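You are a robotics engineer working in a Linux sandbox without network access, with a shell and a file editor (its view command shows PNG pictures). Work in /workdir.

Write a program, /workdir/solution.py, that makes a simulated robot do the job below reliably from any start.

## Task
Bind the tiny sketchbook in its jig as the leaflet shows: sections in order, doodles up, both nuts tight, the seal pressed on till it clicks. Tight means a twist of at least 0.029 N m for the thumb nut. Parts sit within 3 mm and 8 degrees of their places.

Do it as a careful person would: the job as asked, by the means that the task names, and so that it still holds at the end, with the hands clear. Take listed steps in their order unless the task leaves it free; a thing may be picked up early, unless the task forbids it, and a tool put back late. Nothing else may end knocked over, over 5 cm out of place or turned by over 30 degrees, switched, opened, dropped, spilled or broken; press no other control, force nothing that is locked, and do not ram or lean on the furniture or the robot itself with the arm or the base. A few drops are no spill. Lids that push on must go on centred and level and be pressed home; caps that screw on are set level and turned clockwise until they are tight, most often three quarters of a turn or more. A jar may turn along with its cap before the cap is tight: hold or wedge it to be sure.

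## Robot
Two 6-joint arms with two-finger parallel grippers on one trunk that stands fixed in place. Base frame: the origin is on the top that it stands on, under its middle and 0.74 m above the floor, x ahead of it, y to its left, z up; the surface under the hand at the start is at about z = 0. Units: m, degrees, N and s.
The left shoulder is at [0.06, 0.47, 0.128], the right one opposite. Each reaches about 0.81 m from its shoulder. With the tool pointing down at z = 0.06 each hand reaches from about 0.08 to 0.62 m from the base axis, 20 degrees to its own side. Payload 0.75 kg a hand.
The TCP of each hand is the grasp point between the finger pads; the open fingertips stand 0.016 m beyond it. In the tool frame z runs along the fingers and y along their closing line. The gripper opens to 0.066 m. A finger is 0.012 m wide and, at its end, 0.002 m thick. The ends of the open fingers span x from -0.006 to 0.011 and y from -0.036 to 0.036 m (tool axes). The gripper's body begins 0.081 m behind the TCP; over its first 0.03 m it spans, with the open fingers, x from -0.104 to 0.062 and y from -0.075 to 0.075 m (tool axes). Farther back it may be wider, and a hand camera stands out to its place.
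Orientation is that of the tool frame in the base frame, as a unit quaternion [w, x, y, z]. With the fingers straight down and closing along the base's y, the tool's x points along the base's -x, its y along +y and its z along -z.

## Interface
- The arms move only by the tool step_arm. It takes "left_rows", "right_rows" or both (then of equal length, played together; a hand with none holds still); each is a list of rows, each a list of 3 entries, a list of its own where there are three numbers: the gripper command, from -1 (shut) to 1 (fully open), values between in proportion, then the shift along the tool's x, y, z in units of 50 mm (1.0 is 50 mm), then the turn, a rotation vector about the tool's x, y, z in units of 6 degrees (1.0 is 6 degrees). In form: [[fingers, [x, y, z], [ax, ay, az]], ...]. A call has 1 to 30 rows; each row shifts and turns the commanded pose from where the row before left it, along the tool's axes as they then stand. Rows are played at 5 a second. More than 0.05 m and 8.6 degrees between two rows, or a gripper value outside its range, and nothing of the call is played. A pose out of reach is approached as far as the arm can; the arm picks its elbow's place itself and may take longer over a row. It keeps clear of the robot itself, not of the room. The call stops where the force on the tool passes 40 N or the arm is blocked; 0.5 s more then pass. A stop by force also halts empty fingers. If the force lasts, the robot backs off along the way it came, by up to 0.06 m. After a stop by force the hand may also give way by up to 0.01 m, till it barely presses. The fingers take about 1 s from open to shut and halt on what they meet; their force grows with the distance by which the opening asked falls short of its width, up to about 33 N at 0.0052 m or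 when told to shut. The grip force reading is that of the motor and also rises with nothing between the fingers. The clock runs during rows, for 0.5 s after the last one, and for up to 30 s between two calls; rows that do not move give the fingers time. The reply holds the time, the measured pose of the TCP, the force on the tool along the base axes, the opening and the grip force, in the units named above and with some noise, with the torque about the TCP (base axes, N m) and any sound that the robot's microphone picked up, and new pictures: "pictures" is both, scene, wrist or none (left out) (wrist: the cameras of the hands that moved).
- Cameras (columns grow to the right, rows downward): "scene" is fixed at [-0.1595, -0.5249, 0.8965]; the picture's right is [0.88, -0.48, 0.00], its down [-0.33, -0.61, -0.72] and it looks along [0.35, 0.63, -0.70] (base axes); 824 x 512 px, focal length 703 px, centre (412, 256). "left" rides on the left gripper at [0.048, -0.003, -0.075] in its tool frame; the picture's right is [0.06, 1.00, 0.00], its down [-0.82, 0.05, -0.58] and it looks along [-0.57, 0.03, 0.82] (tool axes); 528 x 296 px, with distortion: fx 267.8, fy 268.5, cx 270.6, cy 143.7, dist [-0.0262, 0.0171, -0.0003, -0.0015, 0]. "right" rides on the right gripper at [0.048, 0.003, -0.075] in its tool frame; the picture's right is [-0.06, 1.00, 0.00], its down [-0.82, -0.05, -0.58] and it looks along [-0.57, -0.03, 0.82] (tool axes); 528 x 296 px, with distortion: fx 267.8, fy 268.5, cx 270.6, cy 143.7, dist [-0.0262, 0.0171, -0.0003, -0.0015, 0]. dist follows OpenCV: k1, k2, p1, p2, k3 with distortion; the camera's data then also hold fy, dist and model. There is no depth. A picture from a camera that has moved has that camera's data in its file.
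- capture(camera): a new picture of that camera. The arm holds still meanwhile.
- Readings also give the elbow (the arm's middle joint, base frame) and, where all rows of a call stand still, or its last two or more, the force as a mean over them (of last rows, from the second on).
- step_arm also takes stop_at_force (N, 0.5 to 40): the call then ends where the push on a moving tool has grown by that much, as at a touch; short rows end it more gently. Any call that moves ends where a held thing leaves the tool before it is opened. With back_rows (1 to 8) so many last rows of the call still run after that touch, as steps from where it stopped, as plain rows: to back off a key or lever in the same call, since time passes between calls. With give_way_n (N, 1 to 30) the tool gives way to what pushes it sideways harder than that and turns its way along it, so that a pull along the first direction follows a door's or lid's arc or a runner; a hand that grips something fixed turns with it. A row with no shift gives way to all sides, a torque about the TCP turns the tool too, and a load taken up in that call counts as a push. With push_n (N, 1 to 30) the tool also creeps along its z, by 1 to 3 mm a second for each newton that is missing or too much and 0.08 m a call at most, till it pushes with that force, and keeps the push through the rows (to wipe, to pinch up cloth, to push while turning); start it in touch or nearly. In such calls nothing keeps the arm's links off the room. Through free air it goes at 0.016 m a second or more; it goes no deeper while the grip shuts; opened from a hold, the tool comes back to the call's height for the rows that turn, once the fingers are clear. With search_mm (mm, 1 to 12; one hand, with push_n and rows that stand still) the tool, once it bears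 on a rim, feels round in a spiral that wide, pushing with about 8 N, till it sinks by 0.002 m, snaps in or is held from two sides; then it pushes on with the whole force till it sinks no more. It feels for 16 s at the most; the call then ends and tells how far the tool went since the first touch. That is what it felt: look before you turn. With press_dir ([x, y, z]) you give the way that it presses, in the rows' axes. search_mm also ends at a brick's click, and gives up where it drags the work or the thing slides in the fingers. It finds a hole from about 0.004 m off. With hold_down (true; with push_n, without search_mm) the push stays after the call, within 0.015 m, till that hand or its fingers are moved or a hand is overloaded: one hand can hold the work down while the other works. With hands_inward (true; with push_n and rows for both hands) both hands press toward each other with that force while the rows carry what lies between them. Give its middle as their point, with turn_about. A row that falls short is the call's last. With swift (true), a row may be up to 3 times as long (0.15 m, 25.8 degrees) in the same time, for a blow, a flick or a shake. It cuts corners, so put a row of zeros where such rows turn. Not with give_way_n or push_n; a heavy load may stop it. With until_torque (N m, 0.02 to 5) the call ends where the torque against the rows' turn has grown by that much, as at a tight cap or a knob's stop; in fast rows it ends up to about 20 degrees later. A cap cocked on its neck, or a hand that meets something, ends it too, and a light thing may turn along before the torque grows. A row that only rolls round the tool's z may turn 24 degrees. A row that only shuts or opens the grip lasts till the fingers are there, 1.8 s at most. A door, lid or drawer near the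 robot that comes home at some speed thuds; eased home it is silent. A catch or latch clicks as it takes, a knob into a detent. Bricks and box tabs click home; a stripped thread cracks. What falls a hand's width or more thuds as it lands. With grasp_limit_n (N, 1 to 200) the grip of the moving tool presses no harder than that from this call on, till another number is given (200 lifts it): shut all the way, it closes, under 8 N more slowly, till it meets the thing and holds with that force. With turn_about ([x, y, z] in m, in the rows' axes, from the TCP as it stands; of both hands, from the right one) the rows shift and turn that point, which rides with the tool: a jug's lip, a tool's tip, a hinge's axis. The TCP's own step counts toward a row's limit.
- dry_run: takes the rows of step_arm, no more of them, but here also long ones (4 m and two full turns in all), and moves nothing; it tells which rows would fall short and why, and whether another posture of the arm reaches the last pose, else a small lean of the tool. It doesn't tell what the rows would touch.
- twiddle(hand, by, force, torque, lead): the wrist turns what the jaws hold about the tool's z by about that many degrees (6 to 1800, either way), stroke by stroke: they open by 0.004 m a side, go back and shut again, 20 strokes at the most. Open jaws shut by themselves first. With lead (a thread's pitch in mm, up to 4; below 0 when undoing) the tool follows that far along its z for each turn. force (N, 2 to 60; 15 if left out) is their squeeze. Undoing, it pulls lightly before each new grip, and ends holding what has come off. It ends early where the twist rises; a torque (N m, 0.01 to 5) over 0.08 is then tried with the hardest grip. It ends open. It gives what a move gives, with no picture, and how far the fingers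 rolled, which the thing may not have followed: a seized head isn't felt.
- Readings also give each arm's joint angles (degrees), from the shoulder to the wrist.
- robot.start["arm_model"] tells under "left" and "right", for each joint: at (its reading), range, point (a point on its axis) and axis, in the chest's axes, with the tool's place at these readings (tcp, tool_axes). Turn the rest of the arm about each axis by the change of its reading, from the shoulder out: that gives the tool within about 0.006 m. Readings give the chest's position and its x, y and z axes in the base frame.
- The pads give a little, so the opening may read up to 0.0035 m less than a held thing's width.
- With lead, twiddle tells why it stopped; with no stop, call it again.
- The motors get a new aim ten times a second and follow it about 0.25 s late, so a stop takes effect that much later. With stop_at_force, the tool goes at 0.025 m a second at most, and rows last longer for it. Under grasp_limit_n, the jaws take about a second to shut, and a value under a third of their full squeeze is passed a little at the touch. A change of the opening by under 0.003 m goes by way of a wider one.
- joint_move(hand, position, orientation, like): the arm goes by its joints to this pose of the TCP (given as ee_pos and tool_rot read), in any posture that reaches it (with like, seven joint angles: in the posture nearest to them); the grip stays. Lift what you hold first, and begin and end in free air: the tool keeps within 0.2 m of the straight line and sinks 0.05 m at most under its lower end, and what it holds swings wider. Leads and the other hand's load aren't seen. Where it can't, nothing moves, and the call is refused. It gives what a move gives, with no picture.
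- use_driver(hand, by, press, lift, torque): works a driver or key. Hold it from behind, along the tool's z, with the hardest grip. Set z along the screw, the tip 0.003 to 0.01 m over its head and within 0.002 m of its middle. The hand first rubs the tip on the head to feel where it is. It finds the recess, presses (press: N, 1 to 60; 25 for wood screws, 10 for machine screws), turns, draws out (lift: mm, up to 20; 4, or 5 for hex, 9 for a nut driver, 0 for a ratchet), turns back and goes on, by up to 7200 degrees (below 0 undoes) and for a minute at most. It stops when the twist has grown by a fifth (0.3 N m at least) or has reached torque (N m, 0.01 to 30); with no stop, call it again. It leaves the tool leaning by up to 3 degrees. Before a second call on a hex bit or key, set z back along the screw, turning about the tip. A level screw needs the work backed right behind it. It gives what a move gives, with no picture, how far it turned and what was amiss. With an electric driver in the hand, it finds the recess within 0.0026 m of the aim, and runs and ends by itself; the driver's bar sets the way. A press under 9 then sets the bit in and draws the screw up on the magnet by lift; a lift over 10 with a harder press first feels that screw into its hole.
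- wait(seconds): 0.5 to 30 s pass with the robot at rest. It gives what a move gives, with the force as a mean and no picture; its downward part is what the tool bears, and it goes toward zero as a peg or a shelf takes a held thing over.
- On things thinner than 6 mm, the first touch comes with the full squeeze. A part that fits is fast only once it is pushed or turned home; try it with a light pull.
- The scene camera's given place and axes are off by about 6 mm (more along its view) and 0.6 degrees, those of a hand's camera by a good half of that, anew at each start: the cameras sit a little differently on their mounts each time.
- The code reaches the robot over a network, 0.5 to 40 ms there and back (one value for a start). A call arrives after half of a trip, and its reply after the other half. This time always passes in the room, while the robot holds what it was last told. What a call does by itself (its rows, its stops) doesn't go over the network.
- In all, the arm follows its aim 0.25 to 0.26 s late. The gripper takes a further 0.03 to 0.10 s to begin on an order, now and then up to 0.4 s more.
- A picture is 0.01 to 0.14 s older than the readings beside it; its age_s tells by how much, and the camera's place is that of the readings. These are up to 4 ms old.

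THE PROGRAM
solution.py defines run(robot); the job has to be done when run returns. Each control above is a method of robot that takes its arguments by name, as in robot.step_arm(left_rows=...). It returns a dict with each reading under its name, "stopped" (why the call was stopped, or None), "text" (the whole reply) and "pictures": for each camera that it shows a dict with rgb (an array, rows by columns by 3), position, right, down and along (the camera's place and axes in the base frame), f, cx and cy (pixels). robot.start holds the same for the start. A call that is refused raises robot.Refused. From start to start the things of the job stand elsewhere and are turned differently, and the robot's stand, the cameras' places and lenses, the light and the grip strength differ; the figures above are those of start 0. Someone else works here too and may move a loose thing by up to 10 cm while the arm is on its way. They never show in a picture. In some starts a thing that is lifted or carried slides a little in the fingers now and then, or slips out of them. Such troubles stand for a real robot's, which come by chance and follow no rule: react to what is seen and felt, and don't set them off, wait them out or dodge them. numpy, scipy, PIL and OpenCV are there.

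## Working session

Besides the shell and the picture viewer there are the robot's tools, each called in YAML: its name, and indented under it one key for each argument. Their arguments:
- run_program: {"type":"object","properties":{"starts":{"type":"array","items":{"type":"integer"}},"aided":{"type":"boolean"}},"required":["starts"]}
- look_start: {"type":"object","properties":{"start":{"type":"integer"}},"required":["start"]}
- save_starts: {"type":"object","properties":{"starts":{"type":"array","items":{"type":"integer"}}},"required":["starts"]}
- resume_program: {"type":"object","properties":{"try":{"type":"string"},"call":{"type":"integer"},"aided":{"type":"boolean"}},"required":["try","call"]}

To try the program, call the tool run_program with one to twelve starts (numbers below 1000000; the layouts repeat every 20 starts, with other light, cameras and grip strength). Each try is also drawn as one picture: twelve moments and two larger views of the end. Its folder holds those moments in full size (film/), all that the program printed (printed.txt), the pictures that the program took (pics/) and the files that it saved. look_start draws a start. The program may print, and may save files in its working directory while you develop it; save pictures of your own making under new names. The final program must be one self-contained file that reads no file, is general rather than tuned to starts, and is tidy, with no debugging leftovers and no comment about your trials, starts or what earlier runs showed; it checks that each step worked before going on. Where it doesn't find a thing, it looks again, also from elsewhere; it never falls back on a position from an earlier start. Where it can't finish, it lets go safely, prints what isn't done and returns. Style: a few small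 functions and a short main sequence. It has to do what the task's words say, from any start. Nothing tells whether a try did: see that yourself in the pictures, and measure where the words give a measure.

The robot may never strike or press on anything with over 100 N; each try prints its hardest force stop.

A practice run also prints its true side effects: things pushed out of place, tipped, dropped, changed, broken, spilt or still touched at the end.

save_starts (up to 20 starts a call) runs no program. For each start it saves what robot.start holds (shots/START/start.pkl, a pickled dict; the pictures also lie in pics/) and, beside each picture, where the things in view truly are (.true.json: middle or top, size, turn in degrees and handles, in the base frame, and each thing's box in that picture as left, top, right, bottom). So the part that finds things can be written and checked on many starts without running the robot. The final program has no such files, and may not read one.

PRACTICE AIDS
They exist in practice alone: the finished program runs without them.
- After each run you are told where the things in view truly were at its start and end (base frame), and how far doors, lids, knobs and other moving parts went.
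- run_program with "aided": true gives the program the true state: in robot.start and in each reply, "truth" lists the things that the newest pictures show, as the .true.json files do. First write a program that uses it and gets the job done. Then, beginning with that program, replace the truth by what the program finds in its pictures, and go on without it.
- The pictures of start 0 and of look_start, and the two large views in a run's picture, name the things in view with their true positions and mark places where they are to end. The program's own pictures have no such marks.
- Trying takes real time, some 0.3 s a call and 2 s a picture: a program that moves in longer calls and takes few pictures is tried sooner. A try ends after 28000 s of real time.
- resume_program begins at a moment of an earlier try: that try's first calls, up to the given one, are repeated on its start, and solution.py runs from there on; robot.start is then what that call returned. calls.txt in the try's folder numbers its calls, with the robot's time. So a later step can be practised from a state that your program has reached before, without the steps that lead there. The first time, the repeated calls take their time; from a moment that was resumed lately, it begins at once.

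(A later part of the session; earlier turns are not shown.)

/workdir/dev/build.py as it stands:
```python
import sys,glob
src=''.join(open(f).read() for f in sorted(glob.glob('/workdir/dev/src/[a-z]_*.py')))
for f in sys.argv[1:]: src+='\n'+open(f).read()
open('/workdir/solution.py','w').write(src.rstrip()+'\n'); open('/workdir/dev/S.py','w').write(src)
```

```bash
cd /workdir/dev; cat src/f_parts.py; cat dbg.py; cat drop.py
```

```text
# ---------------------------------------------------------------- the parts and how they are found

POST_X, POST_Y, POST_TOP = 16 * MM, 17 * MM, 26 * MM
STUD_Y, STUD_TOP = -8 * MM, 6 * MM


def square(reach, pitch=MM):
    """A level grid of points about the origin."""
    x, y = np.meshgrid(*[np.arange(-round(reach / pitch), round(reach / pitch) + 1) * pitch] * 2)
    return np.dstack([x, y, 0 * x])


def patch(xs, ys, z):
    return np.array([[x * MM, y * MM, z] for x in xs for y in ys])


def near(tints, hue, tolerance):
    return np.exp(-0.5 * np.sum((tints[..., :2] - hue) ** 2, -1) / tolerance ** 2)


class Grip:
    """A way to hold a part: the width between the fingers, and the hand's pose in the part's frame.

    The part can be put into the book from a final grip; the others serve to pass it on.
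    """

    def __init__(self, span, yaw, place, back=0, lean=0, final=True):
        self.span, self.opening = span, min(OPEN, span + 14 * MM)
        self.lean, self.final = lean, final and not lean
        self.pose = upright(np.array(place) * MM, yaw * DEG) @ tipped(lean) @ shift(y=-back * MM)


class Part:
    """Something to be bound in. Colours are chroma over that of the table."""
    turns, doubt, variants = [0], spread(10, 6, 0.1, 0.01), [np.eye(4)]
    least_seen, least_like, tries = 0.975, 0.1, 8

    def __init__(self, name, size, holes=(), hole_y=0):
        self.name, self.hole_y = name, hole_y * MM
        self.width, self.depth, self.height = np.array(size) * MM
        self.holes, self.round = [x * MM for x in holes], size[0] == size[1]

    def grips(self):
        """In the middle of the pads to pass it on, and on the hand's axis to put it in."""
        return [Grip(self.width, yaw, (0, 0, 2), back, lean, final) for yaw in range(0, 360, 30)
                for back, lean, final in ((4, 0, False), (self.back, 0, True), (4, 25, False), (4, -25, False))]

    def outline(self, eye):
        return rectangle(self.width, self.depth, self.height, 3 * MM, corner=3 * MM)

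    def marks(self, eye):
        return np.vstack([circle(x, self.hole_y, self.height, 2.35 * MM, 16, hole=True) for x in self.holes])

    def edges(self, eye):
        return np.vstack([self.outline(eye), self.marks(eye)])

    def tone(self, tints):
        return tints[..., 2]

    def stencil(self, x, y):
        """Where the tone is high, and where it is low."""
        reach = np.min([np.hypot(x - hole, y) for hole in self.holes], 0)
        return (reach > 2.8 * MM) & (reach < 4.6 * MM), reach < 1.8 * MM

    def likeness(self, plan, seen, yaw):
        """How well the part, turned by yaw, matches each spot of a plan view of the tone."""
        x, y, _ = np.moveaxis(apply(upright((0, 0, 0), -yaw), square(38 * MM)), -1, 0)
        high, low = (region / region.sum() for region in self.stencil(x, y))
        return cv2.filter2D(plan, -1, high - low) * (cv2.filter2D(seen, -1, high + low) > 2 * self.least_seen)

    def could_be(self, view, T):
        ring = np.vstack([circle(x, 0, self.height, 3.7 * MM, 8)[:, :3] for x in self.holes])
        return np.mean(view.tints_at(T, ring) @ [0, 1, -0.5] < -0.15) > 0.45

    def looks_right(self, view, T):
        return self.could_be(view, T)

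    def refine(self, view, T, doubt, prior):
        """Fits the part to the picture. Gives its pose and a score."""
        T, _ = view.fit(self.edges(view.eye(T)), T, doubt, [view.scale(T) + 1], prior=prior)
        return view.fit(self.edges(view.eye(T)), T, doubt, (2, 1.5), prior=prior)

    def rating(self, view, T, score):
        return score * (1 if self.looks_right(view, T) else 0.5)

    def fit_near(self, view, guess):
        return best_fit(view, self, guess @ np.array(self.variants), self.doubt)


class Strip(Part):
    turns, doubt = np.arange(0, 180, 6) * DEG, spread(10, 6, 1, 15)

    def grips(self):
        return ([Grip(self.width, yaw, (0, 0, z), 3) for z in (-1.5, 0.3) for yaw in (0, 180)]
                + [Grip(self.width, yaw, (0, 0, 0.3), 4, lean) for lean in (25, -25) for yaw in (0, 180)]
                + [Grip(self.depth, yaw, (x, 0, 0.3), 4, lean, final=False)
                   for lean in (0, 25, -25) for x in (0, -12, 12) for yaw in (90, -90)])


class Nut(Part):
    back, variants = 0, [shift(y=y * MM) for y in (0, -2, 2)]

    def outline(self, eye):
        return circle(0, 0, self.height, 5.75 * MM, 24)

    def marks(self, eye):
        return circle(0, 0, self.height, 1.85 * MM, 16, hole=True)


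class Seal(Part):
    back, least_like, variants = 2, 0.4, Nut.variants

    def outline(self, eye):
        rim = circle(0, 0, 6.5 * MM, 6 * MM, 48)
        return rim[rim[:, :2] @ eye[:2] < 1 * MM * np.linalg.norm(eye[:2])]

    def refine(self, view, T, doubt, prior):
        """Against a coloured ground, its rim is where the grey ends."""
        grey = -3 * np.abs(view.tints[..., 1] - 0.06) * np.exp(view.tints[..., 2])
        return view.fit(self.outline(view.eye(T)), T, doubt, np.array([3, 1.5, 0.4]) * view.scale(T) + 1, grey)

    @staticmethod
    def roundness(plan, pitch):
        """Chrome takes on the look of what is around it, but its edges run in circles, on all sides of its middle."""
        slope = np.dot(np.dstack(np.gradient(plan, pitch / MM)), [1j, 1]) ** 2
        ring = np.dot(square(7 * MM, pitch), [1, 1j, 0])
        scores = []
        for side in range(-4, 4):
            sector = (np.angle(ring) // (np.pi / 4) == side) & (np.abs(np.abs(ring) - 5.2 * MM) < 1.6 * MM)
            radial = np.exp(2j * np.angle(ring)) * sector / sector.sum()
            x, y, whole = (cv2.filter2D(of(slope).copy(), -1, of(radial).copy()) for of in (np.real, np.imag, np.abs))
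            scores.append(np.clip((x + y) / (whole + 0.002), 0.05, 1))
        return np.exp(np.mean(np.log(scores), 0))

    def likeness(self, plan, seen, yaw):
        return self.roundness(plan, MM) * cv2.erode(seen, np.ones((17, 17)))

    def fit_near(self, view, guess):
        spots = apply(guess, square(10 * MM, 0.4 * MM))
        plan = view.sample(view.tints[..., 2], view.pixels(spots + (0, 0, 7 * MM)))
        scores = self.roundness(plan, 0.4 * MM)[18:-18, 18:-18]
        return shift(*spots[18:-18, 18:-18].reshape(-1, 3)[scores.argmax()]), scores.max()

    def could_be(self, view, T):
        dome = view.tints_at(T, circle(0, 0, 7.5 * MM, 2 * MM, 12)[:, :3]).mean(0)
        return np.hypot(*(dome[:2] - (0, 0.06))) < 0.17


class Page(Part):
    turns, doubt = np.arange(0, 180, 12) * DEG, spread(10, 8, 0.3, 15)
    variants = [upright((0, 0, 0), k * np.pi / 2) for k in range(4)]
    least_seen, least_like, tries = 0.75, 0.25, 2

    def __init__(self, name, colour):
        super().__init__(name, (45, 41.2, 1.6), (-16, 16), 16)
        self.colour = np.array(colour)

    def grips(self):
        return [Grip(self.depth if yaw % 180 else self.width, yaw, (0, 0, z), back, lean, yaw == 0 and back == 2)
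                for z in (-2, 0.3) for lean in (0, 15, -15, 30, -30)
                for back in (2, 15, -7) for yaw in (0, 180, 90, -90)]

    def tone(self, tints):
        return near(tints, self.colour, 0.05 + 0.25 * np.hypot(*self.colour))

    def stencil(self, x, y):
        out = np.maximum(np.abs(x) - self.width / 2, np.abs(y) - self.depth / 2)
        return (out < -0.5 * MM) & (out > -4 * MM), (out > MM) & (out < 4 * MM)

    def refine(self, view, T, doubt, prior):
        """A plate is first fitted to where its colour ends."""
        reaches, tone = np.array([4, 2]) * view.scale(T) + 1, self.tone(view.tints).astype(np.float32)
        return super().refine(view, view.fit(self.outline(view.eye(T)), T, doubt, reaches, tone)[0], doubt, prior)

    def margin(self, view, T):
        return view.tints_at(T, rectangle(self.width - 4 * MM, self.depth - 4 * MM, self.height, 4 * MM)[:, :3])

    def could_be(self, view, T):
        return self.tone(self.margin(view, T)).mean() > 0.35

    def looks_right(self, view, T):
        """Both of its holes must stand out."""
        ring = lambda x, radius: view.tints_at(T, circle(x, self.hole_y, self.height, radius * MM, 8)[:, :3])
        return all(np.linalg.norm(ring(x, 1.4) - ring(x, 3.5).mean(0), axis=1).mean() > 0.15 for x in self.holes)

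    def rating(self, view, T, score):
        return super().rating(view, T, score) * self.could_be(view, T)

    def by_corners(self, view, guess):
        """The poses that put its corners on those of the patch of its colour near a guess."""
        window = np.zeros(view.free.shape, np.uint8)
        cv2.fillConvexPoly(window, view.pixels(apply(guess, circle(0, 0, 0, 45 * MM, 16)[:, :3])).astype(np.int32), 1)
        mask = cv2.drawContours(0 * window, outlines(window * (self.tone(view.tints) > 0.5)), -1, 1, cv2.FILLED)
        brush = cv2.getStructuringElement(cv2.MORPH_ELLIPSE, [int(8 * view.scale(guess)) | 1] * 2)
        hull = max(map(cv2.convexHull, outlines(cv2.morphologyEx(mask, cv2.MORPH_OPEN, brush))),
                   key=cv2.contourArea, default=[])
        if len(hull) < 6:
            return []
        seen = view.flat(cv2.approxPolyN(hull.astype(np.float32), 4).reshape(-1, 2))
        corners = np.array([[-1, -1, 0], [-1, 1, 0], [1, 1, 0], [1, -1, 0]]) * (self.width / 2, self.depth / 2, 0)
        found = [cv2.solvePnPGeneric(np.roll(corners, k, 0), seen, np.eye(3), None, flags=cv2.SOLVEPNP_IPPE)
                 for k in range(4) if len(seen) == 4]
        poses = [view.camera @ pose(place.ravel(), turn.ravel()) @ shift(z=-self.height)
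                 for _, turns, places, _ in found for turn, place in zip(turns, places)]
        return [T for T in poses if tilt_of(T) < 70 * DEG and -0.02 < T[2, 3] < 0.08]

    def fit_near(self, view, guess):
        """A plate may lie aslant on other things."""
        T, score = super().fit_near(view, guess)
        if score < 0.85:
            starts = [guess @ turn @ tipped(x, y) for turn in self.variants for x in (-18, 0, 18) for y in (-18, 0, 18)]
            slant, better = best_fit(view, self, starts + self.by_corners(view, guess), spread(10, 8, 8, 15))
            if better > score + (0.08 if tilt_of(slant) > 6 * DEG else 0.2):
                return slant, better
        return T, score


class GreyPage(Page):
    least_like, tries = 0.08, 3

    def is_painted(self, view, T):
        """White and grey have one hue, but the face of the white section is painted blue."""
        face = view.tints_at(T, patch(range(-9, 10, 3), range(-9, 10, 3), self.height))
        return np.median(face[:, 0]) < np.median(self.margin(view, T)[:, 0]) - 0.08 and np.median(face[:, 1]) > 0

    def could_be(self, view, T):
        return super().could_be(view, T) and not self.is_painted(view, T)


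class WhitePage(GreyPage):
    def tone(self, tints):
        """From the table it differs mainly in being lighter."""
        return near(tints, self.colour, 0.1) * np.exp(np.clip(tints[..., 2], -1, 1))

    def could_be(self, view, T):
        return near(np.median(self.margin(view, T), 0), self.colour, 0.1) > 0.7 and self.is_painted(view, T)


class FrontCover(Page):
    def __init__(self, name):
        Part.__init__(self, name, (49.8, 43.8, 2), (-16, 16), 17)

    def walled(self, edges, eye):
        """The cover is dark all over: where a wall faces the eye, what shows is the foot of that wall."""
        facing = np.sum(edges[:, [4, 3]] * [1, -1] * (eye[:2] - edges[:, :2]), 1) > 0
        return edges - np.outer(facing, [0, 0, self.height, 0, 0, 0])

    def outline(self, eye):
        return self.walled(super().outline(eye), eye)

    def marks(self, eye):
        return self.walled(super().marks(eye), eye)

    def tone(self, tints):
        red, blue = tints[..., 0], tints[..., 1]
        return np.clip(np.min([4 * (red + blue) - 1, 6 * (blue - red), 12 * red], 0), 0, 1)

    def looks_right(self, view, T):
        return self.tone(view.tints_at(T, patch((-9, 0, 9), (-8,), STUD_TOP - MM))) @ [1, -2, 1] > 1


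class BackCover(FrontCover):
    def grips(self):
        """Across both posts if that can be done, else by one."""
        both = [Grip(36 * MM, yaw, (0, 17, 12), 3, lean) for lean in (0, 15, -15, 30, -30) for yaw in (0, 180)]
        return both + [Grip(4 * MM, yaw, (x, 17, 15), 3, lean, final=False)
                       for lean in (20, -20, 35, -35) for yaw in range(0, 360, 30) for x in (-16, 16)]

    def marks(self, eye):
        """The flanks and tips of the posts."""
        corners = [(2 * MM, 0, 17 * MM), (2 * MM, 0, 23 * MM), (1 * MM, 0, POST_TOP)]
        flank = np.vstack([line(*corners[:2], 4), line(*corners[1:], 2)])
        post = np.vstack([flank, flank * [-1, 1, 1, 1, -1, -1], circle(0, 0, POST_TOP, 1 * MM, 12)[2:5]])
        frames = [upright((x, POST_Y, 0), np.arctan2(eye[1] - POST_Y, eye[0] - x) + np.pi / 2) for x in self.holes]
        return np.vstack([np.c_[apply(T, post[:, :3]), post[:, 3:] @ T[:3, :3].T] for T in frames])

    def looks_right(self, view, T):
        return np.all(view.tints_at(T, patch((-16, 16), (17,), 21 * MM))[:, 1] < -0.1)


PAGES = [WhitePage("white section", (0.015, 0.06)), Page("pink section", (0.48, 0.26)),
         Page("blue section", (-0.40, 0.47)), Page("yellow section", (0.11, -0.89)),
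         Page("green section", (-0.45, -0.28)), Page("orange section", (0.50, -0.53)),
         GreyPage("grey section", (0, 0.125))]
BACK, FRONT = BackCover("back cover"), FrontCover("front cover")
STRIP = Strip("spine strip", (45.8, 9.4, 3), (-16, 16))
NUT, SEAL = Nut("thumb nut", (12, 12, 9), [0]), Seal("seal", (12, 12, 8))


def guesses(part, view, middle, radius):
    """Level poses, within a radius of a point, at which the picture is most like the part."""
    spots = square(radius + 35 * MM)
    pixels = view.pixels(middle + spots + (0, 0, part.height))
    seen = (view.sample(view.free, pixels) > 0.9).astype(np.float32)
    plan = view.sample(part.tone(view.tints).astype(np.float32), pixels) * seen
    scores = [part.likeness(plan, seen, yaw) for yaw in part.turns]
    best, turn = np.max(scores, 0) * (np.linalg.norm(spots, axis=2) < radius), np.argmax(scores, 0)
    peaks = np.flatnonzero((best == cv2.dilate(best, np.ones((9, 9)))) & (best > part.least_like))
    poses = [upright(middle + spots.reshape(-1, 3)[i], part.turns[turn.flat[i]])
             for i in peaks[np.argsort(-best.flat[peaks])][:60]]
    return [T for T in poses if part.could_be(view, T)]


def best_fit(view, part, starts, doubt):
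    fits = [part.refine(view, start, doubt, start) for start in starts]
    return max([(T, part.rating(view, T, score)) for T, score in fits], key=lambda fit: fit[1])


def spot(part, view, middle, radius, expected=None):
    """The fits of a part within a radius of a point, the best first."""
    fits = [part.fit_near(view, guess) for guess in guesses(part, view, middle, radius)[:part.tries]]
    if expected is not None and tilt_of(expected) > 3 * DEG:
        fits.append(best_fit(view, part, [expected], spread(5, 5, 5, 5)))
    return sorted(fits, key=lambda fit: -fit[1])



import pickle,time
np.set_printoptions(precision=3,suppress=True,linewidth=170)
LOG=[]; TXT=open('log.txt','w'); TAG=['']
def fmt(T):
    if T is None: return 'None'
    x=vector(T); return f'{np.round(x[:3]*1e3,1)} {np.round(x[3:]/DEG,1)}'
def say(*a): print(*a,file=TXT,flush=True)
def save(): pickle.dump(LOG,open('log.pkl','wb'))
def _wrap(cls,name,after):
    f=getattr(cls,name) if cls else globals()[name]
    def g(*a,**k):
        r=f(*a,**k); after(r,*a,**k); return r
    setattr(cls,name,g) if cls else globals().__setitem__(name,g)
def _look(v,arm):
    import inspect
    st=inspect.stack(0); tag='/'.join(s.function for s in st[2:7] if s.function not in('g','<listcomp>','look_from'))
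    part=next((s.frame.f_locals['part'].name for s in st[2:9] if isinstance(s.frame.f_locals.get('part'),Part)),'')
    v.n=len(LOG); say(f'#{v.n} look {arm.side} {tag} {part} t={arm.reply["time"]:.0f}')
    LOG.append(dict(tag=tag,part=part,side=arm.side,pic=arm.reply['pictures'][arm.side],camera=v.camera,free=np.packbits(v.free>0),white=arm.table,hand=arm.hand,angles=arm.angles,width=arm.width,truth=arm.reply.get('truth'),time=arm.reply['time'],fits=[]))
_wrap(Arm,'look',_look)
CALLS=[0]
_read=Arm.read
def _r(arm,reply):
    _read(arm,reply)
    if reply is not arm.robot.start:
        CALLS[0]+=1
        if reply['stopped'] or any('out of reach' in k for k in reply): say('  STOP',arm.side,reply['stopped'],fmt(arm.hand),[(k,reply[k]) for k in reply if 'out of' in k])
        if 'heard' in reply: say('  SOUND',reply['heard'])
Arm.read=_r
_init=Trouble.__init__
Trouble.__init__=lambda s,*a:(say('TROUBLE',*a),_init(s,*a))[1]
_wrap(Arm,'move',lambda r,arm,*g,**k: say(f'  c{CALLS[0]} move {arm.side[0]} to {fmt(g[-1])} err {fmt(inverse(g[-1])@arm.hand)} F {np.array(arm.reply[arm.side+"_wrist_force"])} w {arm.width*1e3:.1f}'))
_wrap(Arm,'settle',lambda r,arm,g,*a,**k: say(f'  c{CALLS[0]} settle err {fmt(inverse(g)@arm.hand)}'))
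_wrap(None,'follow_posts',lambda r,b,*a: say('  book',fmt(b.book)))
_wrap(None,'find_stud',lambda r,b,*a: say('  stud',fmt(inverse(b.book)@b.stud)))
_wrap(None,'enter',lambda r,b,part,goal,d: say('  DIP',part.name,fmt(inverse(goal)@b.left.hand@b.left.held),'held',fmt(b.left.held)))
_wrap(Arm,'fingers',lambda r,arm,o,**k: say(f'  c{CALLS[0]} fingers {o*1e3:.0f} -> {arm.width*1e3:.1f} grip {arm.reply[arm.side+"_grip_force"]} z {arm.hand[2,3]*1e3:.1f}'))
def _note(v,part,T,sc,kind):
    if hasattr(v,'n'):
        LOG[v.n]['fits'].append((part.name,T,sc))
        if 'scan' not in LOG[v.n]['tag']: say(f'  {kind} {part.name} {fmt(T)} score {sc:.2f}')
_wrap(None,'spot',lambda r,part,v,*a: r and _note(v,part,*r[0],'spot'))
def _bf(r,v,part,*a):
    import inspect
    if inspect.stack(0)[2].function!='spot': _note(v,part,*r,'fit')
_wrap(None,'best_fit',_bf)
_wrap(Bench,'pick',lambda r,b,arm,*a: say('  held',fmt(arm.held)))
_wrap(None,'measure',lambda r,b,*a,**k: say('  in hand',fmt(b.left.held)))
_wrap(Bench,'sight',lambda r,b,arm,part,*a: part.round and say('  sighted',fmt(r)))
go=run
def run(robot):
    try: go(robot)
    except Exception as e:
        import traceback; say(traceback.format_exc()); print('END',repr(e))
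    finally: save()
def dump(name,b,**kw):
    A=lambda x:{a:v for a,v in x.__dict__.items() if a not in('robot','reply','play')}
    pickle.dump(dict(left=A(b.left),right=A(b.right),bench={k:v for k,v in b.__dict__.items() if k not in('left','right','areas','stack')},stack=len(b.stack),calls=CALLS[0],time=max(b.left.reply['time'],b.right.reply['time']),**kw),open(name+'.pkl','wb')); say('STATE',name,max(b.left.reply['time'],b.right.reply['time']))
def restore(robot,S):
    b=Bench.__new__(Bench); b.left,b.right=Arm.__new__(Arm),Arm.__new__(Arm)
    for a,k in((b.left,'left'),(b.right,'right')): a.clicked=False; a.__dict__.update(S[k]); a.robot=robot; a.read(robot.start)
    b.__dict__.update({k:v for k,v in S['bench'].items() if k!='level'}); b.stack=([BACK]+PAGES+[FRONT,STRIP])[:S.get('stack',10)]; b.areas=[]; return b
SET=[]
_settle=Arm.settle
def _s(self,goal,point=(0,0,0),*a,**k):
    p=self.play; rec=[]
    def play(c,**kw):
        b=self.angles; r=p(c,**kw); rec.append(np.r_[c[1]-self.slack(b),c[0]-self.slack(b),self.angles-b,self.sag.ravel()]/DEG); return r
    self.play=play
    try: return _settle(self,goal,point,*a,**k)
    finally: del self.play; SET.append(np.array(rec)); pickle.dump(SET,open('settle.pkl','wb'))
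Arm.settle=_s

def tell(r,arm=None):
    t=[l for l in r['text'].split('\n') if not l.startswith(('right_','chest','left_elbow','left_joint','left_tool','left_ee'))]
    say('   REPLY',' | '.join(t), fmt(arm.hand) if arm else '')
def truth(L,name='nut'):
    return [(np.round(np.array(t['centre'])*1e3).astype(int).tolist(),int(t['yaw']),t['tilt'],t['foot_top_z'][0]) for t in L.reply.get('truth',[]) if name in t['name'] and (t['centre'][2]>0.035 or name=='jig')]
def _roll(r,L,angle,*a,**k):
    if angle<0: return
    say(f"  r {L.roll_left()/DEG:.0f} Mz {L.reply['left_wrist_torque'][2]} lag {(L.angles-L.aim)[5]/DEG:.2f} w {L.width*1e3:.1f} {fmt(L.hand)}",'STOPPED'*bool(r))
_wrap(Arm,'roll',_roll)
_wrap(None,'tighten',lambda r,L,seat: say('  TIGHT',fmt(seat)))
_wrap(None,'take_nut',lambda r,L,seat: say('  took',fmt(inverse(seat)@L.hand),'seat',fmt(seat)))
_wrap(Arm,'push',lambda r,L,f,**k: say('  PUSH',f,L.clicked,fmt(L.hand)))
_wrap(Bench,'calibrate',lambda r,b: say('jig',fmt(b.jig),b.left.offsets/DEG,b.right.offsets/DEG))
_wrap(Bench,'follow_jig',lambda r,b: say('jig now',fmt(b.jig)))
_wrap(None,'install',lambda r,b,part,put: dump(part.name.split()[0]+(str(b.nuts) if part is NUT else ''),b))
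# practice only: each part is let fall once or twice on its way into the book
import random
RNG=random.Random(); DROPS={}
_fetch=Bench.fetch
def _drop(b,part):
    _fetch(b,part)
    n=DROPS.get(part.name,0)
    if n>=1: return
    DROPS[part.name]=n+1; RNG.seed(int(b.jig[0,3]*1e7)+len(part.name)*7+len(b.stack)*131)
    if RNG.random()>(0.25 if part is BACK else 0.4 if isinstance(part,Page) else 0.7): return
    arm=b.left
    if part.round or part is STRIP: x,y=RNG.uniform(-70,30),RNG.uniform(-80,40)
    else:
        a=RNG.uniform(np.pi/2,3*np.pi/2); r=RNG.uniform(12,45); x,y=r*np.cos(a),r*np.sin(a)
    b.travel(arm,b.jig@upright((x*MM,y*MM,0.078),RNG.uniform(-20,20)*DEG))
    arm.opening=OPEN; arm.send([arm.row(np.zeros(6))]*6,arm.aim); arm.span=0.02 if arm.width>0.03 else 0.05
    say('DROPPED',part.name,round(x),round(y))
    raise Trouble(f'DROP at {x:.0f} {y:.0f}')
Bench.fetch=_drop
```

```bash
cd /workdir/dev; python build.py; cd ../runs; for s in 104 112; do echo == $s; cat 030_start$s/printed.txt | cut -c1-200; grep -n "STATE\|TROUBLE\|DROPPED\|STOP\|SOUND" 030_start$s/log.txt | tail -30 | cut -c1-160; done
```

```text
== 104
white section: DROP at -37 3
blue section: DROP at -2 31
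green section: DROP at -13 -5
green section: the fingers closed on something else or on nothing
green section: the fingers closed on something else or on nothing
spine strip: DROP at -17 -28
thumb nut: the nut has come off its post
thumb nut: the fingers closed on something else or on nothing
Stopped, since the thumb nut is not to be found. Not bound in: thumb nut, seal.
83:STATE back 172.9
98:DROPPED white section -37 3
99:TROUBLE DROP at -37 3
150:STATE white 272.9
198:STATE pink 343.2
222:DROPPED blue section -2 31
223:TROUBLE DROP at -2 31
290:STATE blue 500.7
338:STATE yellow 573.2
349:DROPPED green section -13 -5
350:TROUBLE DROP at -13 -5
360:TROUBLE the fingers closed on something else or on nothing
375:TROUBLE the fingers closed on something else or on nothing
431:STATE green 731.7
459:STATE orange 768.0
493:STATE grey 819.5
542:STATE front 889.7
579:DROPPED spine strip -17 -28
580:TROUBLE DROP at -17 -28
687:STATE spine 1139.4
813:TROUBLE the nut has come off its post
924:STATE thumb1 1547.7
998:TROUBLE the fingers closed on something else or on nothing
== 112
white section: DROP at -30 7
pink section: DROP at -43 -3
blue section: DROP at -13 -4
spine strip: DROP at 4 8
Stopped, since a nut does not get tight. Not bound in: thumb nut, thumb nut, seal.
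68:STATE back 147.2
80:DROPPED white section -30 7
81:TROUBLE DROP at -30 7
152:STATE white 301.5
199:DROPPED pink section -43 -3
200:TROUBLE DROP at -43 -3
257:STATE pink 484.9
271:DROPPED blue section -13 -4
272:TROUBLE DROP at -13 -4
305:STATE blue 555.3
354:STATE yellow 624.8
383:STATE green 668.9
412:STATE orange 707.4
447:STATE grey 774.5
502:STATE front 857.5
543:DROPPED spine strip 4 8
544:TROUBLE DROP at 4 8
616:STATE spine 1005.9
```

```bash
cd /workdir/dev; cat src/c_view.py src/e_calib.py; cat sh.py; ls ../runs/030_start104 | head -30
```

```text
# ---------------------------------------------------------------- pictures

def spread(side, height, tilt, yaw):
    """How far a pose may be off, in mm and degrees."""
    return np.array([side * MM, side * MM, height * MM, tilt * DEG, tilt * DEG, yaw * DEG])


def chroma(rgb):
    """Red over green, blue over green, and brightness, all as logarithms."""
    r, g, b = np.moveaxis(np.log(np.maximum(rgb, 0) + 3), -1, 0)
    return np.stack([r - g, b - g, (r + g + b) / 3], -1)


def outlines(mask):
    return cv2.findContours(mask.astype(np.uint8), cv2.RETR_EXTERNAL, cv2.CHAIN_APPROX_NONE)[0]


class View:
    """A picture of a hand's camera, and where that camera was."""

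    def __init__(self, picture, camera, table=0):
        self.rgb, self.camera = picture["rgb"].astype(np.float32), camera
        self.focal = np.array([picture["f"], picture.get("fy", picture["f"])])
        self.centre = np.array([picture["cx"], picture["cy"]]) - 0.5
        self.distortion = np.array(picture.get("dist", np.zeros(5)))
        self.tints = (chroma(cv2.GaussianBlur(self.rgb, (0, 0), 0.7)) - table).astype(np.float32)
        self.free = np.ones(self.rgb.shape[:2], np.float32)

    def pixels(self, points):
        P = apply(inverse(self.camera), points)
        x, y = np.moveaxis(np.clip(P[..., :2] / np.maximum(P[..., 2:], 1e-3), -2, 2), -1, 0)
        k1, k2, p1, p2, k3 = self.distortion
        r = x * x + y * y
        gain = 1 + r * (k1 + r * (k2 + r * k3))
        bent = [x * gain + 2 * p1 * x * y + p2 * (r + 2 * x * x), y * gain + p1 * (r + 2 * y * y) + 2 * p2 * x * y]
        return np.stack(bent, -1) * self.focal + self.centre

    def flat(self, pixels):
        """These pixels as an ideal camera of unit focal length would have them."""
        bent = ((np.asarray(pixels, float) - self.centre) / self.focal).reshape(-1, 1, 2)
        return cv2.undistortPoints(bent, np.eye(3), self.distortion).reshape(-1, 2)

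    def on_plane(self, pixels, height):
        """Where the rays of these pixels meet a level plane."""
        flat = self.flat(pixels)
        rays, eye = np.c_[flat, np.ones(len(flat))] @ self.camera[:3, :3].T, self.camera[:3, 3]
        return eye + rays * (height - eye[2]) / np.minimum(rays[:, 2:], -0.05)

    def eye(self, T):
        """The camera's place in the frame of a pose."""
        return apply(inverse(T), self.camera[:3, 3])

    def scale(self, T):
        """Pixels per millimetre at a pose."""
        return self.focal[0] * MM / np.linalg.norm(self.eye(T))

    @staticmethod
    def sample(image, pixels):
        return cv2.remap(image, pixels.astype(np.float32), None, cv2.INTER_CUBIC)

    def hide(self, pixels):
        """Marks the convex hull of these pixels as not to be looked at."""
        hidden = np.zeros(self.free.shape, np.uint8)
        cv2.fillConvexPoly(hidden, cv2.convexHull(pixels.round().astype(np.int32)), 1)
        self.free[cv2.dilate(hidden, np.ones((7, 7))) > 0] = 0

    def seen(self, pixels):
        inside = np.all((pixels > 3) & (pixels < np.array(self.free.shape[::-1]) - 4), axis=-1)
        return inside & (self.sample(self.free, pixels[None])[0] > 0.5)

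    def tints_at(self, T, points):
        return self.sample(self.tints, self.pixels(apply(T, points))[None])[0]

    def search(self, T, edges, reach, mask=None):
        """Looks across each edge for the nearest strong step: of colour, or out of the mask if one is given."""
        points = apply(T, edges[:, :3])
        at = self.pixels(points)
        along = self.pixels(points + 0.1 * MM * edges[:, 3:] @ T[:3, :3].T) - at
        along /= np.linalg.norm(along, axis=1, keepdims=True) + 1e-9
        out = along[:, ::-1] * [-1, 1]
        offsets = np.arange(-reach - 1, reach + 1.1, 0.5)
        grid = at[:, None] + offsets[:, None] * out[:, None]
        profile = sum(self.sample(self.rgb if mask is None else mask, grid + k * along[:, None]) for k in (-1, 0, 1))
        step = (profile[:, :-2] - profile[:, 2:]) / 3
        step = np.linalg.norm(step, axis=2) if mask is None else 50 * step
        best = np.argmax((step * np.exp(-0.5 * (offsets[1:-1] / reach) ** 2))[:, 1:-1], axis=1) + 1
        a, b, c = (step[np.arange(len(best)), best + k] for k in (-1, 0, 1))
        offset = offsets[best + 1] + 0.5 * np.clip(0.5 * (a - c) / np.minimum(a - 2 * b + c, -1e-6), -1, 1)
        least = 2 if mask is not None else 2 + 0.012 * np.linalg.norm(profile.mean(1), axis=1) / 3
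        return at + offset[:, None] * out, out, (b > least) & (b >= np.maximum(a, c)) & self.seen(at)

    def fit(self, edges, T, doubt, reaches, mask=None, prior=None):
        """Moves a pose till its edges lie on those in the picture. Gives it and a score from 0 to 1."""
        prior = T if prior is None else prior
        for reach in reaches:
            found, out, ok = self.search(T, edges, reach, mask)
            for _ in range(4):
                inside = inverse(self.camera) @ T
                P = apply(inside, edges[:, :3])
                miss = np.sum((self.pixels(apply(T, edges[:, :3])) - found) * out, axis=1)
                slope = np.c_[out, -np.sum(out * P[:, :2], axis=1) / P[:, 2]] * self.focal[0] / P[:, 2:]
                slope = slope @ inside[:3, :3]
                J = np.c_[slope, np.cross(edges[:, :3], slope)]
                weight = ok / (1 + (4 * miss / reach) ** 2) / (0.5 * reach) ** 2
                pull = J.T @ (weight * miss) + vector(inverse(prior) @ T) / doubt ** 2
                T = T @ nudge(-np.linalg.solve(J.T * weight @ J + np.diag(doubt ** -2), pull))
        hits, seen = (np.array([part.mean() for part in np.array_split(flags, 8)])
                      for flags in (ok & (np.abs(miss) < 0.8), self.seen(found)))
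        return T, np.exp(np.mean(np.log((hits + 0.05 + 0.1 * (1 - seen)) / (seen + 0.05 + 0.3 * (1 - seen)))))


# ---------------------------------------------------------------- calibration on the jig

def gaze(arm, eye, target):
    """The pose of the hand that puts its camera at eye, with target just beyond the fingertips in the picture."""
    way = np.subtract(target, eye)
    lean = 28 - np.arctan2(np.hypot(*way[:2]), -way[2]) / DEG
    return upright(eye, np.arctan2(way[1], way[0]) + np.pi / 2) @ tipped(lean) @ pose(-arm.mount[:3, 3])


def blobs(view, mask, height):
    """The patches of a mask as rectangles on a level plane: middle, yaw of the long side, length, width."""
    for contour in outlines(mask):
        if len(contour) >= 12:
            middle, size, angle = cv2.minAreaRect((view.on_plane(contour[:, 0], height)[:, :2] / MM).astype(np.float32))
            yield np.array(middle) * MM, (angle + 90 * (size[1] > size[0])) * DEG, max(size) * MM, min(size) * MM


def sight_jig(view, expected=None, edges=JIG_EDGES):
    """The jig's pose, looked for about the expected one or else from its red bar, or None."""
    if expected is None:
        r, g, b = np.moveaxis(cv2.GaussianBlur(view.rgb, (0, 0), 0.6) + 4, 2, 0)
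        bars = blobs(view, (r > 1.7 * g) & (b > 0.58 * g) & (r > 1.7 * b), JIG_TOP)
        guesses = [upright((*middle, 0), yaw + way) @ shift(y=-BAR_Y) for middle, yaw, length, width in bars
                   for way in (0, np.pi) if 35 * MM < length < 70 * MM and width < 12 * MM]
    else:
        guesses = [expected @ shift(x * MM, y * MM) for x in range(-27, 28, 9) for y in range(-27, 28, 9)]
    fits = [view.fit(edges, T, spread(10, 10, 3, 4), (8, 6, 4, 3, 2, 1.5)) for T in guesses]
    return max(fits + [(None, 0.6)], key=lambda fit: fit[1])[0]


def calibrate(arms, sightings, jig):
    """Fits the joints' offsets and the cameras' mounts to sightings of the jig. Gives the jig's pose."""
    doubt = np.r_[np.tile(np.r_[[1.5 * DEG] * 6, spread(0.3, 0.3, 0.3, 0.3)], 2), 0.1, 0.1, 0.1]
    placed = lambda x: upright((jig[0, 3] + x[24], jig[1, 3] + x[25], 0), yaw_of(jig) + x[26])

    def misses(x):
        errors, own = [x / doubt], dict(zip(arms, x[:24].reshape(2, 2, 6)))
        for arm, angles, seen in sightings:
            T = inverse(placed(x)) @ arm.forward(angles + own[arm][0])[0] @ nudge(own[arm][1]) @ arm.mount @ seen
            errors.append(vector(T) / spread(0.4, 0.5, 0.2, 0.15) * (0.18 / np.linalg.norm(seen[:3, 3])) ** 2)
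        return np.concatenate(errors)

    x = least_squares(misses, np.zeros(27), x_scale=doubt, max_nfev=4).x
    x = least_squares(misses, x, x_scale=doubt, loss="soft_l1", f_scale=2, max_nfev=8).x
    for arm, (offsets, mount) in zip(arms, x[:24].reshape(2, 2, 6)):
        arm.offsets, arm.mount = offsets, nudge(mount) @ arm.mount
    return placed(x)


from dv import *
import sys
ALL={p.name:p for p in PAGES+[BACK,FRONT,STRIP,NUT,SEAL]}
def runlog(run): return views(pickle.load(open(f'/workdir/runs/{run}/log.pkl','rb')))
def show(run,idx,box=(264,110,105),size=420,cols=4,gamma=0.7,fits=True):
    L=runlog(run); ims=[]
    for i in idx:
        l=L[i]; it=[overlay(l['v'],ALL[n],T) for n,T,sc in l['fits']] if fits else []
        im=draw(l['v'],it,4,box,gamma); ims.append(label(cv2.resize(im,(size,size*im.shape[0]//im.shape[1]),interpolation=cv2.INTER_AREA),f"#{i} {l['tag'][:16]} {l['part'][:6]} "+' '.join(f'{f[2]:.2f}' for f in l['fits'])))
    return ims
if __name__=='__main__':
    kw=eval('dict('+(sys.argv[3] if len(sys.argv)>3 else '')+')'); tile(show(sys.argv[1],eval(sys.argv[2]),**kw),kw.get('cols',4))
back.pkl
blue.pkl
calls.txt
film
film.png
front.pkl
green.pkl
grey.pkl
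log.pkl
log.txt
orange.pkl
pics
pink.pkl
printed.txt
settle.pkl
solution.py
spine.pkl
thumb1.pkl
white.pkl
yellow.pkl
```

```bash
cd /workdir/runs; sed -n '670,830p' 030_start104/log.txt | cut -c1-190 | grep -v "^  r " | tail -100
```

```text
  c621 fingers 26 -> 25.7 grip 0.0 z 37.1
  c622 move l to [142.8  48.8  -3. ] [0. 0. 0.] err [-0.8  0.   4.2] [-0.   0.  -0.3] F [-2.4  8.5  3.7] w 25.9
  c623 move l to [142.8  48.8   3.2] [0. 0. 0.] err [-0.6 -1.3  0.4] [-0.   0.   0.2] F [ 2.  -8.1  0.4] w 25.7
  c624 settle err [-0.6 -0.2 -0.2] [0.2 0.1 0.1]
  c625 fingers 0 -> 11.3 grip 9.8 z 3.2
  held [ 0.   0.4 -2. ] [0. 0. 0.]
  c626 move l to [142.8  48.8  22. ] [0. 0. 0.] err [-1.   0.1 -1.7] [ 0.3  0.1 -0.2] F [ 0.3 -4.1 -1.9] w 11.3
  c627 move l to [327.2 166.9  74. ] [0.  0.  1.4] err [-1.4 -0.5 -1.4] [ 0.1  0.2 -0.3] F [ 0.8 -0.8 -1.3] w 11.3
#102 look left measure/enter/dip thumb nut t=1209
  fit thumb nut [325.8 170.   70.6] [0.1 0.2 1.1] score 0.48
  in hand [ 0.1  3.6 -2. ] [ 0.  0. -0.]
  c629 move l to [327.5 163.4  66.5] [-0.3 -0.2  1.4] err [-0.1 -0.5 -0.9] [ 0.2  0.1 -0.2] F [ 4.1 -4.1 -0.8] w 11.3
  c634 settle err [-0.1 -0.  -0.5] [ 0.2  0.3 -0.1]
  c635 move l to [326.6 164.3  59. ] [0.7 0.7 1.3] err [ 0.3 -0.7  2.3] [-0.3 -0.2  0.1] F [-3.7  4.   0.8] w 11.2
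  DIP thumb nut [-0.3 -0.2 -2.7] [ 0.3  0.5 -0.1] held [ 0.1  3.6 -2. ] [ 0.  0. -0.]
  c638 fingers 20 -> 20.2 grip 0.2 z 61.6
  c639 move l to [327.2 167.4  69.4] [  -0.    -0.  -122.6] err [ 1.   0.4 -1.9] [-0.2 -0.1 -0.1] F [ 6.1 -5.8 -1.4] w 20.2
  c640 move l to [327.2 167.4  57.4] [  -0.    -0.  -122.7] err [ 0.2 -0.5 -0.4] [ 0.  -0.  -0.2] F [-1.8  1.8 -1.9] w 20.2
  c643 settle err [0.  0.3 0.3] [-0. -0.  0.]
  c644 fingers 0 -> 2.3 grip 23.2 z 57.9
  took [ 0.1 -0.2  3.7] [  -0.     0.  -154.2] seat [327.2 167.4  54.2] [0.  0.  1.4]
  c646 fingers 20 -> 20.4 grip 0.0 z 58.0
  c648 settle err [-0.   0.5  0.8] [-0. -0. -0.]
  c649 fingers 0 -> 2.3 grip 22.9 z 58.3
  took [ 0.3 -0.5  4.1] [  -0.     0.  -154.3] seat [327.2 167.4  54.2] [0.  0.  1.4]
  c651 fingers 20 -> 20.4 grip 0.0 z 58.4
  c658 settle err [ 0.1 -0.1 -0.5] [-0.4 -0.1  0.7]
  c659 fingers 0 -> 2.3 grip 23.0 z 57.0
  took [-0.5 -0.2  2.8] [  -0.4    0.4 -153.7] seat [327.2 167.4  54.2] [0.  0.  1.4]
  c661 fingers 20 -> 20.4 grip 0.0 z 57.2
  c666 settle err [-0.1  0.  -0.5] [-0.5 -0.3  0.4]
  c667 fingers 0 -> 2.3 grip 23.2 z 57.3
  took [ 0.5 -0.6  3.1] [  -0.6    0.4 -153.3] seat [327.2 167.4  54.2] [0.  0.  1.4]
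  c669 fingers 20 -> 20.4 grip 0.0 z 57.4
  c675 settle err [-0.3 -0.   0.1] [-0.7 -0.4  0. ]
  c676 fingers 0 -> 2.3 grip 23.1 z 57.5
  took [ 1.2 -1.   3.3] [  -0.6    0.4 -153.5] seat [327.2 167.4  54.2] [0.  0.  1.4]
  c678 fingers 20 -> 20.4 grip 0.1 z 57.7
  c686 settle err [-0.2  0.  -0.3] [-0.7 -0.4  0.4]
  c687 fingers 0 -> 2.3 grip 23.0 z 57.2
  took [0.3 0.1 3. ] [  -0.8    0.8 -153.2] seat [327.2 167.4  54.2] [0.  0.  1.4]
  c689 fingers 20 -> 20.4 grip 0.0 z 57.4
  c691 settle err [-0.3  0.2  0.1] [-0.6 -0.4 -0. ]
  c692 fingers 0 -> 2.3 grip 22.9 z 57.6
  took [ 0.4 -0.1  3.4] [  -0.7    0.7 -153.6] seat [327.2 167.4  54.2] [0.  0.  1.4]
  c694 fingers 20 -> 20.4 grip 0.1 z 57.8
  c696 settle err [-0.1 -0.1  0.6] [-0.9 -0.4 -0. ]
  c697 fingers 0 -> 2.3 grip 23.1 z 58.0
  took [-0.5 -0.1  3.8] [  -1.     0.8 -153.9] seat [327.2 167.4  54.2] [0.  0.  1.4]
  c699 fingers 20 -> 20.4 grip 0.0 z 58.2
  c701 settle err [ 0.4 -0.1  0.9] [-0.8 -0.6 -0. ]
  c702 fingers 0 -> 2.3 grip 22.8 z 58.4
  took [-0.4 -0.1  4.2] [  -0.9    0.9 -153.9] seat [327.2 167.4  54.2] [0.  0.  1.4]
  c704 fingers 20 -> 20.4 grip 0.0 z 58.5
  c708 settle err [ 0.3 -0.3 -0.5] [-1.1 -0.7  0.1]
  c709 fingers 0 -> 2.3 grip 23.1 z 58.2
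  took [-0.3 -0.1  4. ] [  -1.1    1.4 -153.8] seat [327.2 167.4  54.2] [0.  0.  1.4]
  c711 fingers 20 -> 20.4 grip 0.0 z 58.3
  c713 settle err [0.2 0.  1. ] [-1.2 -0.6  0. ]
  c714 fingers 0 -> 2.3 grip 23.4 z 58.5
  took [-0.1 -0.2  4.3] [  -1.1    1.4 -153.7] seat [327.2 167.4  54.2] [0.  0.  1.4]
  c716 fingers 20 -> 20.4 grip 0.2 z 58.6
  c721 settle err [ 0.   0.1 -0.3] [-1.5 -0.6  0.1]
  c722 fingers 0 -> 2.3 grip 22.9 z 57.3
  took [-0.1 -0.5  3.1] [  -1.4    1.8 -154. ] seat [327.2 167.4  54.2] [0.  0.  1.4]
  c724 fingers 20 -> 20.4 grip 0.1 z 57.4
  c725 move l to [327.2 167.4  57.4] [  -0.    -0.  -152.6] err [ 0.6  1.1 -0.7] [-0.1 -0.1  0.1] F [ 0.9 -0.4 -1.5] w 20.4
  c733 settle err [-0.1 -0.1 -0.3] [-0.2 -0.2  0.4]
  c734 fingers 0 -> 2.3 grip 22.8 z 57.5
  took [-0.2  0.7  3.3] [  -0.4    0.4 -153.5] seat [327.2 167.4  54.2] [0.  0.  1.4]
  c736 fingers 20 -> 20.4 grip 0.2 z 57.7
  c738 settle err [-0.1 -0.3  0.4] [-0.3 -0.2  0. ]
  c739 fingers 0 -> 2.3 grip 22.9 z 58.0
  took [0.1 0.3 3.8] [  -0.4    0.1 -153.7] seat [327.2 167.4  54.2] [0.  0.  1.4]
  c741 fingers 20 -> 20.4 grip 0.0 z 58.2
  c743 settle err [0.3 0.2 0.9] [-0.3 -0.3 -0. ]
  c744 fingers 0 -> 2.3 grip 22.8 z 58.4
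  took [-0.1 -0.4  4.2] [  -0.5    0.3 -153.7] seat [327.2 167.4  54.2] [0.  0.  1.4]
  c746 fingers 20 -> 20.4 grip 0.0 z 58.6
  c756 settle err [ 0.2 -0.   0. ] [-0.6 -0.4  0.1]
  c757 fingers 0 -> 2.3 grip 23.0 z 58.1
  took [-0.1 -0.4  3.9] [  -0.7    0.7 -153.6] seat [327.2 167.4  54.2] [0.  0.  1.4]
TROUBLE the nut has come off its post
  c759 fingers 14 -> 14.3 grip 0.0 z 58.2
  c760 move l to [327.1 167.1  83.2] [  -0.7    0.7 -152. ] err [-0.8  1.7  0.2] [-0.1 -0.  -0. ] F [ 7.6 -8.4  1. ] w 14.3
  c761 move l to [280. 222. 110.] [  -0.    -0.  -152.1] err [-0.5  1.1  0.2] [ 0.1 -0.2  0. ] F [ 5.  -4.6 -0.6] w 14.3
  c762 move r to [418.2 -68.   49.7] [   0.    0. -180.] err [-1.   2.2  0.3] [-0.1  0.1 -0. ] F [3.8 3.4 1.7] w 65.7
#103 look right sight/locate/fetch thumb nut t=1351
  fit thumb nut [438.6 -68.7  10.4] [-0. -0. -0.] score 0.85
  spot thumb nut [438.6 -68.7  10.4] [-0. -0. -0.] score 0.85
  c765 move r to [448.2 -68.   49.7] [   0.    0. -180.] err [1.1 0.7 1.2] [0.1 0.  0. ] F [-12.9 -14.6  -4. ] w 65.7
#104 look right sight/locate/fetch thumb nut t=1355
  fit thumb nut [438.3 -67.5   6.6] [-0. -0. -0.] score 0.84
  spot thumb nut [438.3 -67.5   6.6] [-0. -0. -0.] score 0.84
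  sighted [438.5 -69.2  11.4] [0. 0. 0.]
  c768 fingers 26 -> 25.7 grip 0.0 z 52.4
  c769 move r to [438.5 -65.2  13.4] [  0.   0. 180.] err [ 0.2  0.6 -2.4] [ 0.1  0.  -0.1] F [-4.4 -5.3 -1.7] w 25.7
  c775 settle err [ 0.1 -0.2 -0.7] [-0.   0.  -0.1]
  c776 fingers 0 -> 11.4 grip 10.1 z 13.2
  held [-0.   4.2 -1.8] [0. 0. 0.]
```

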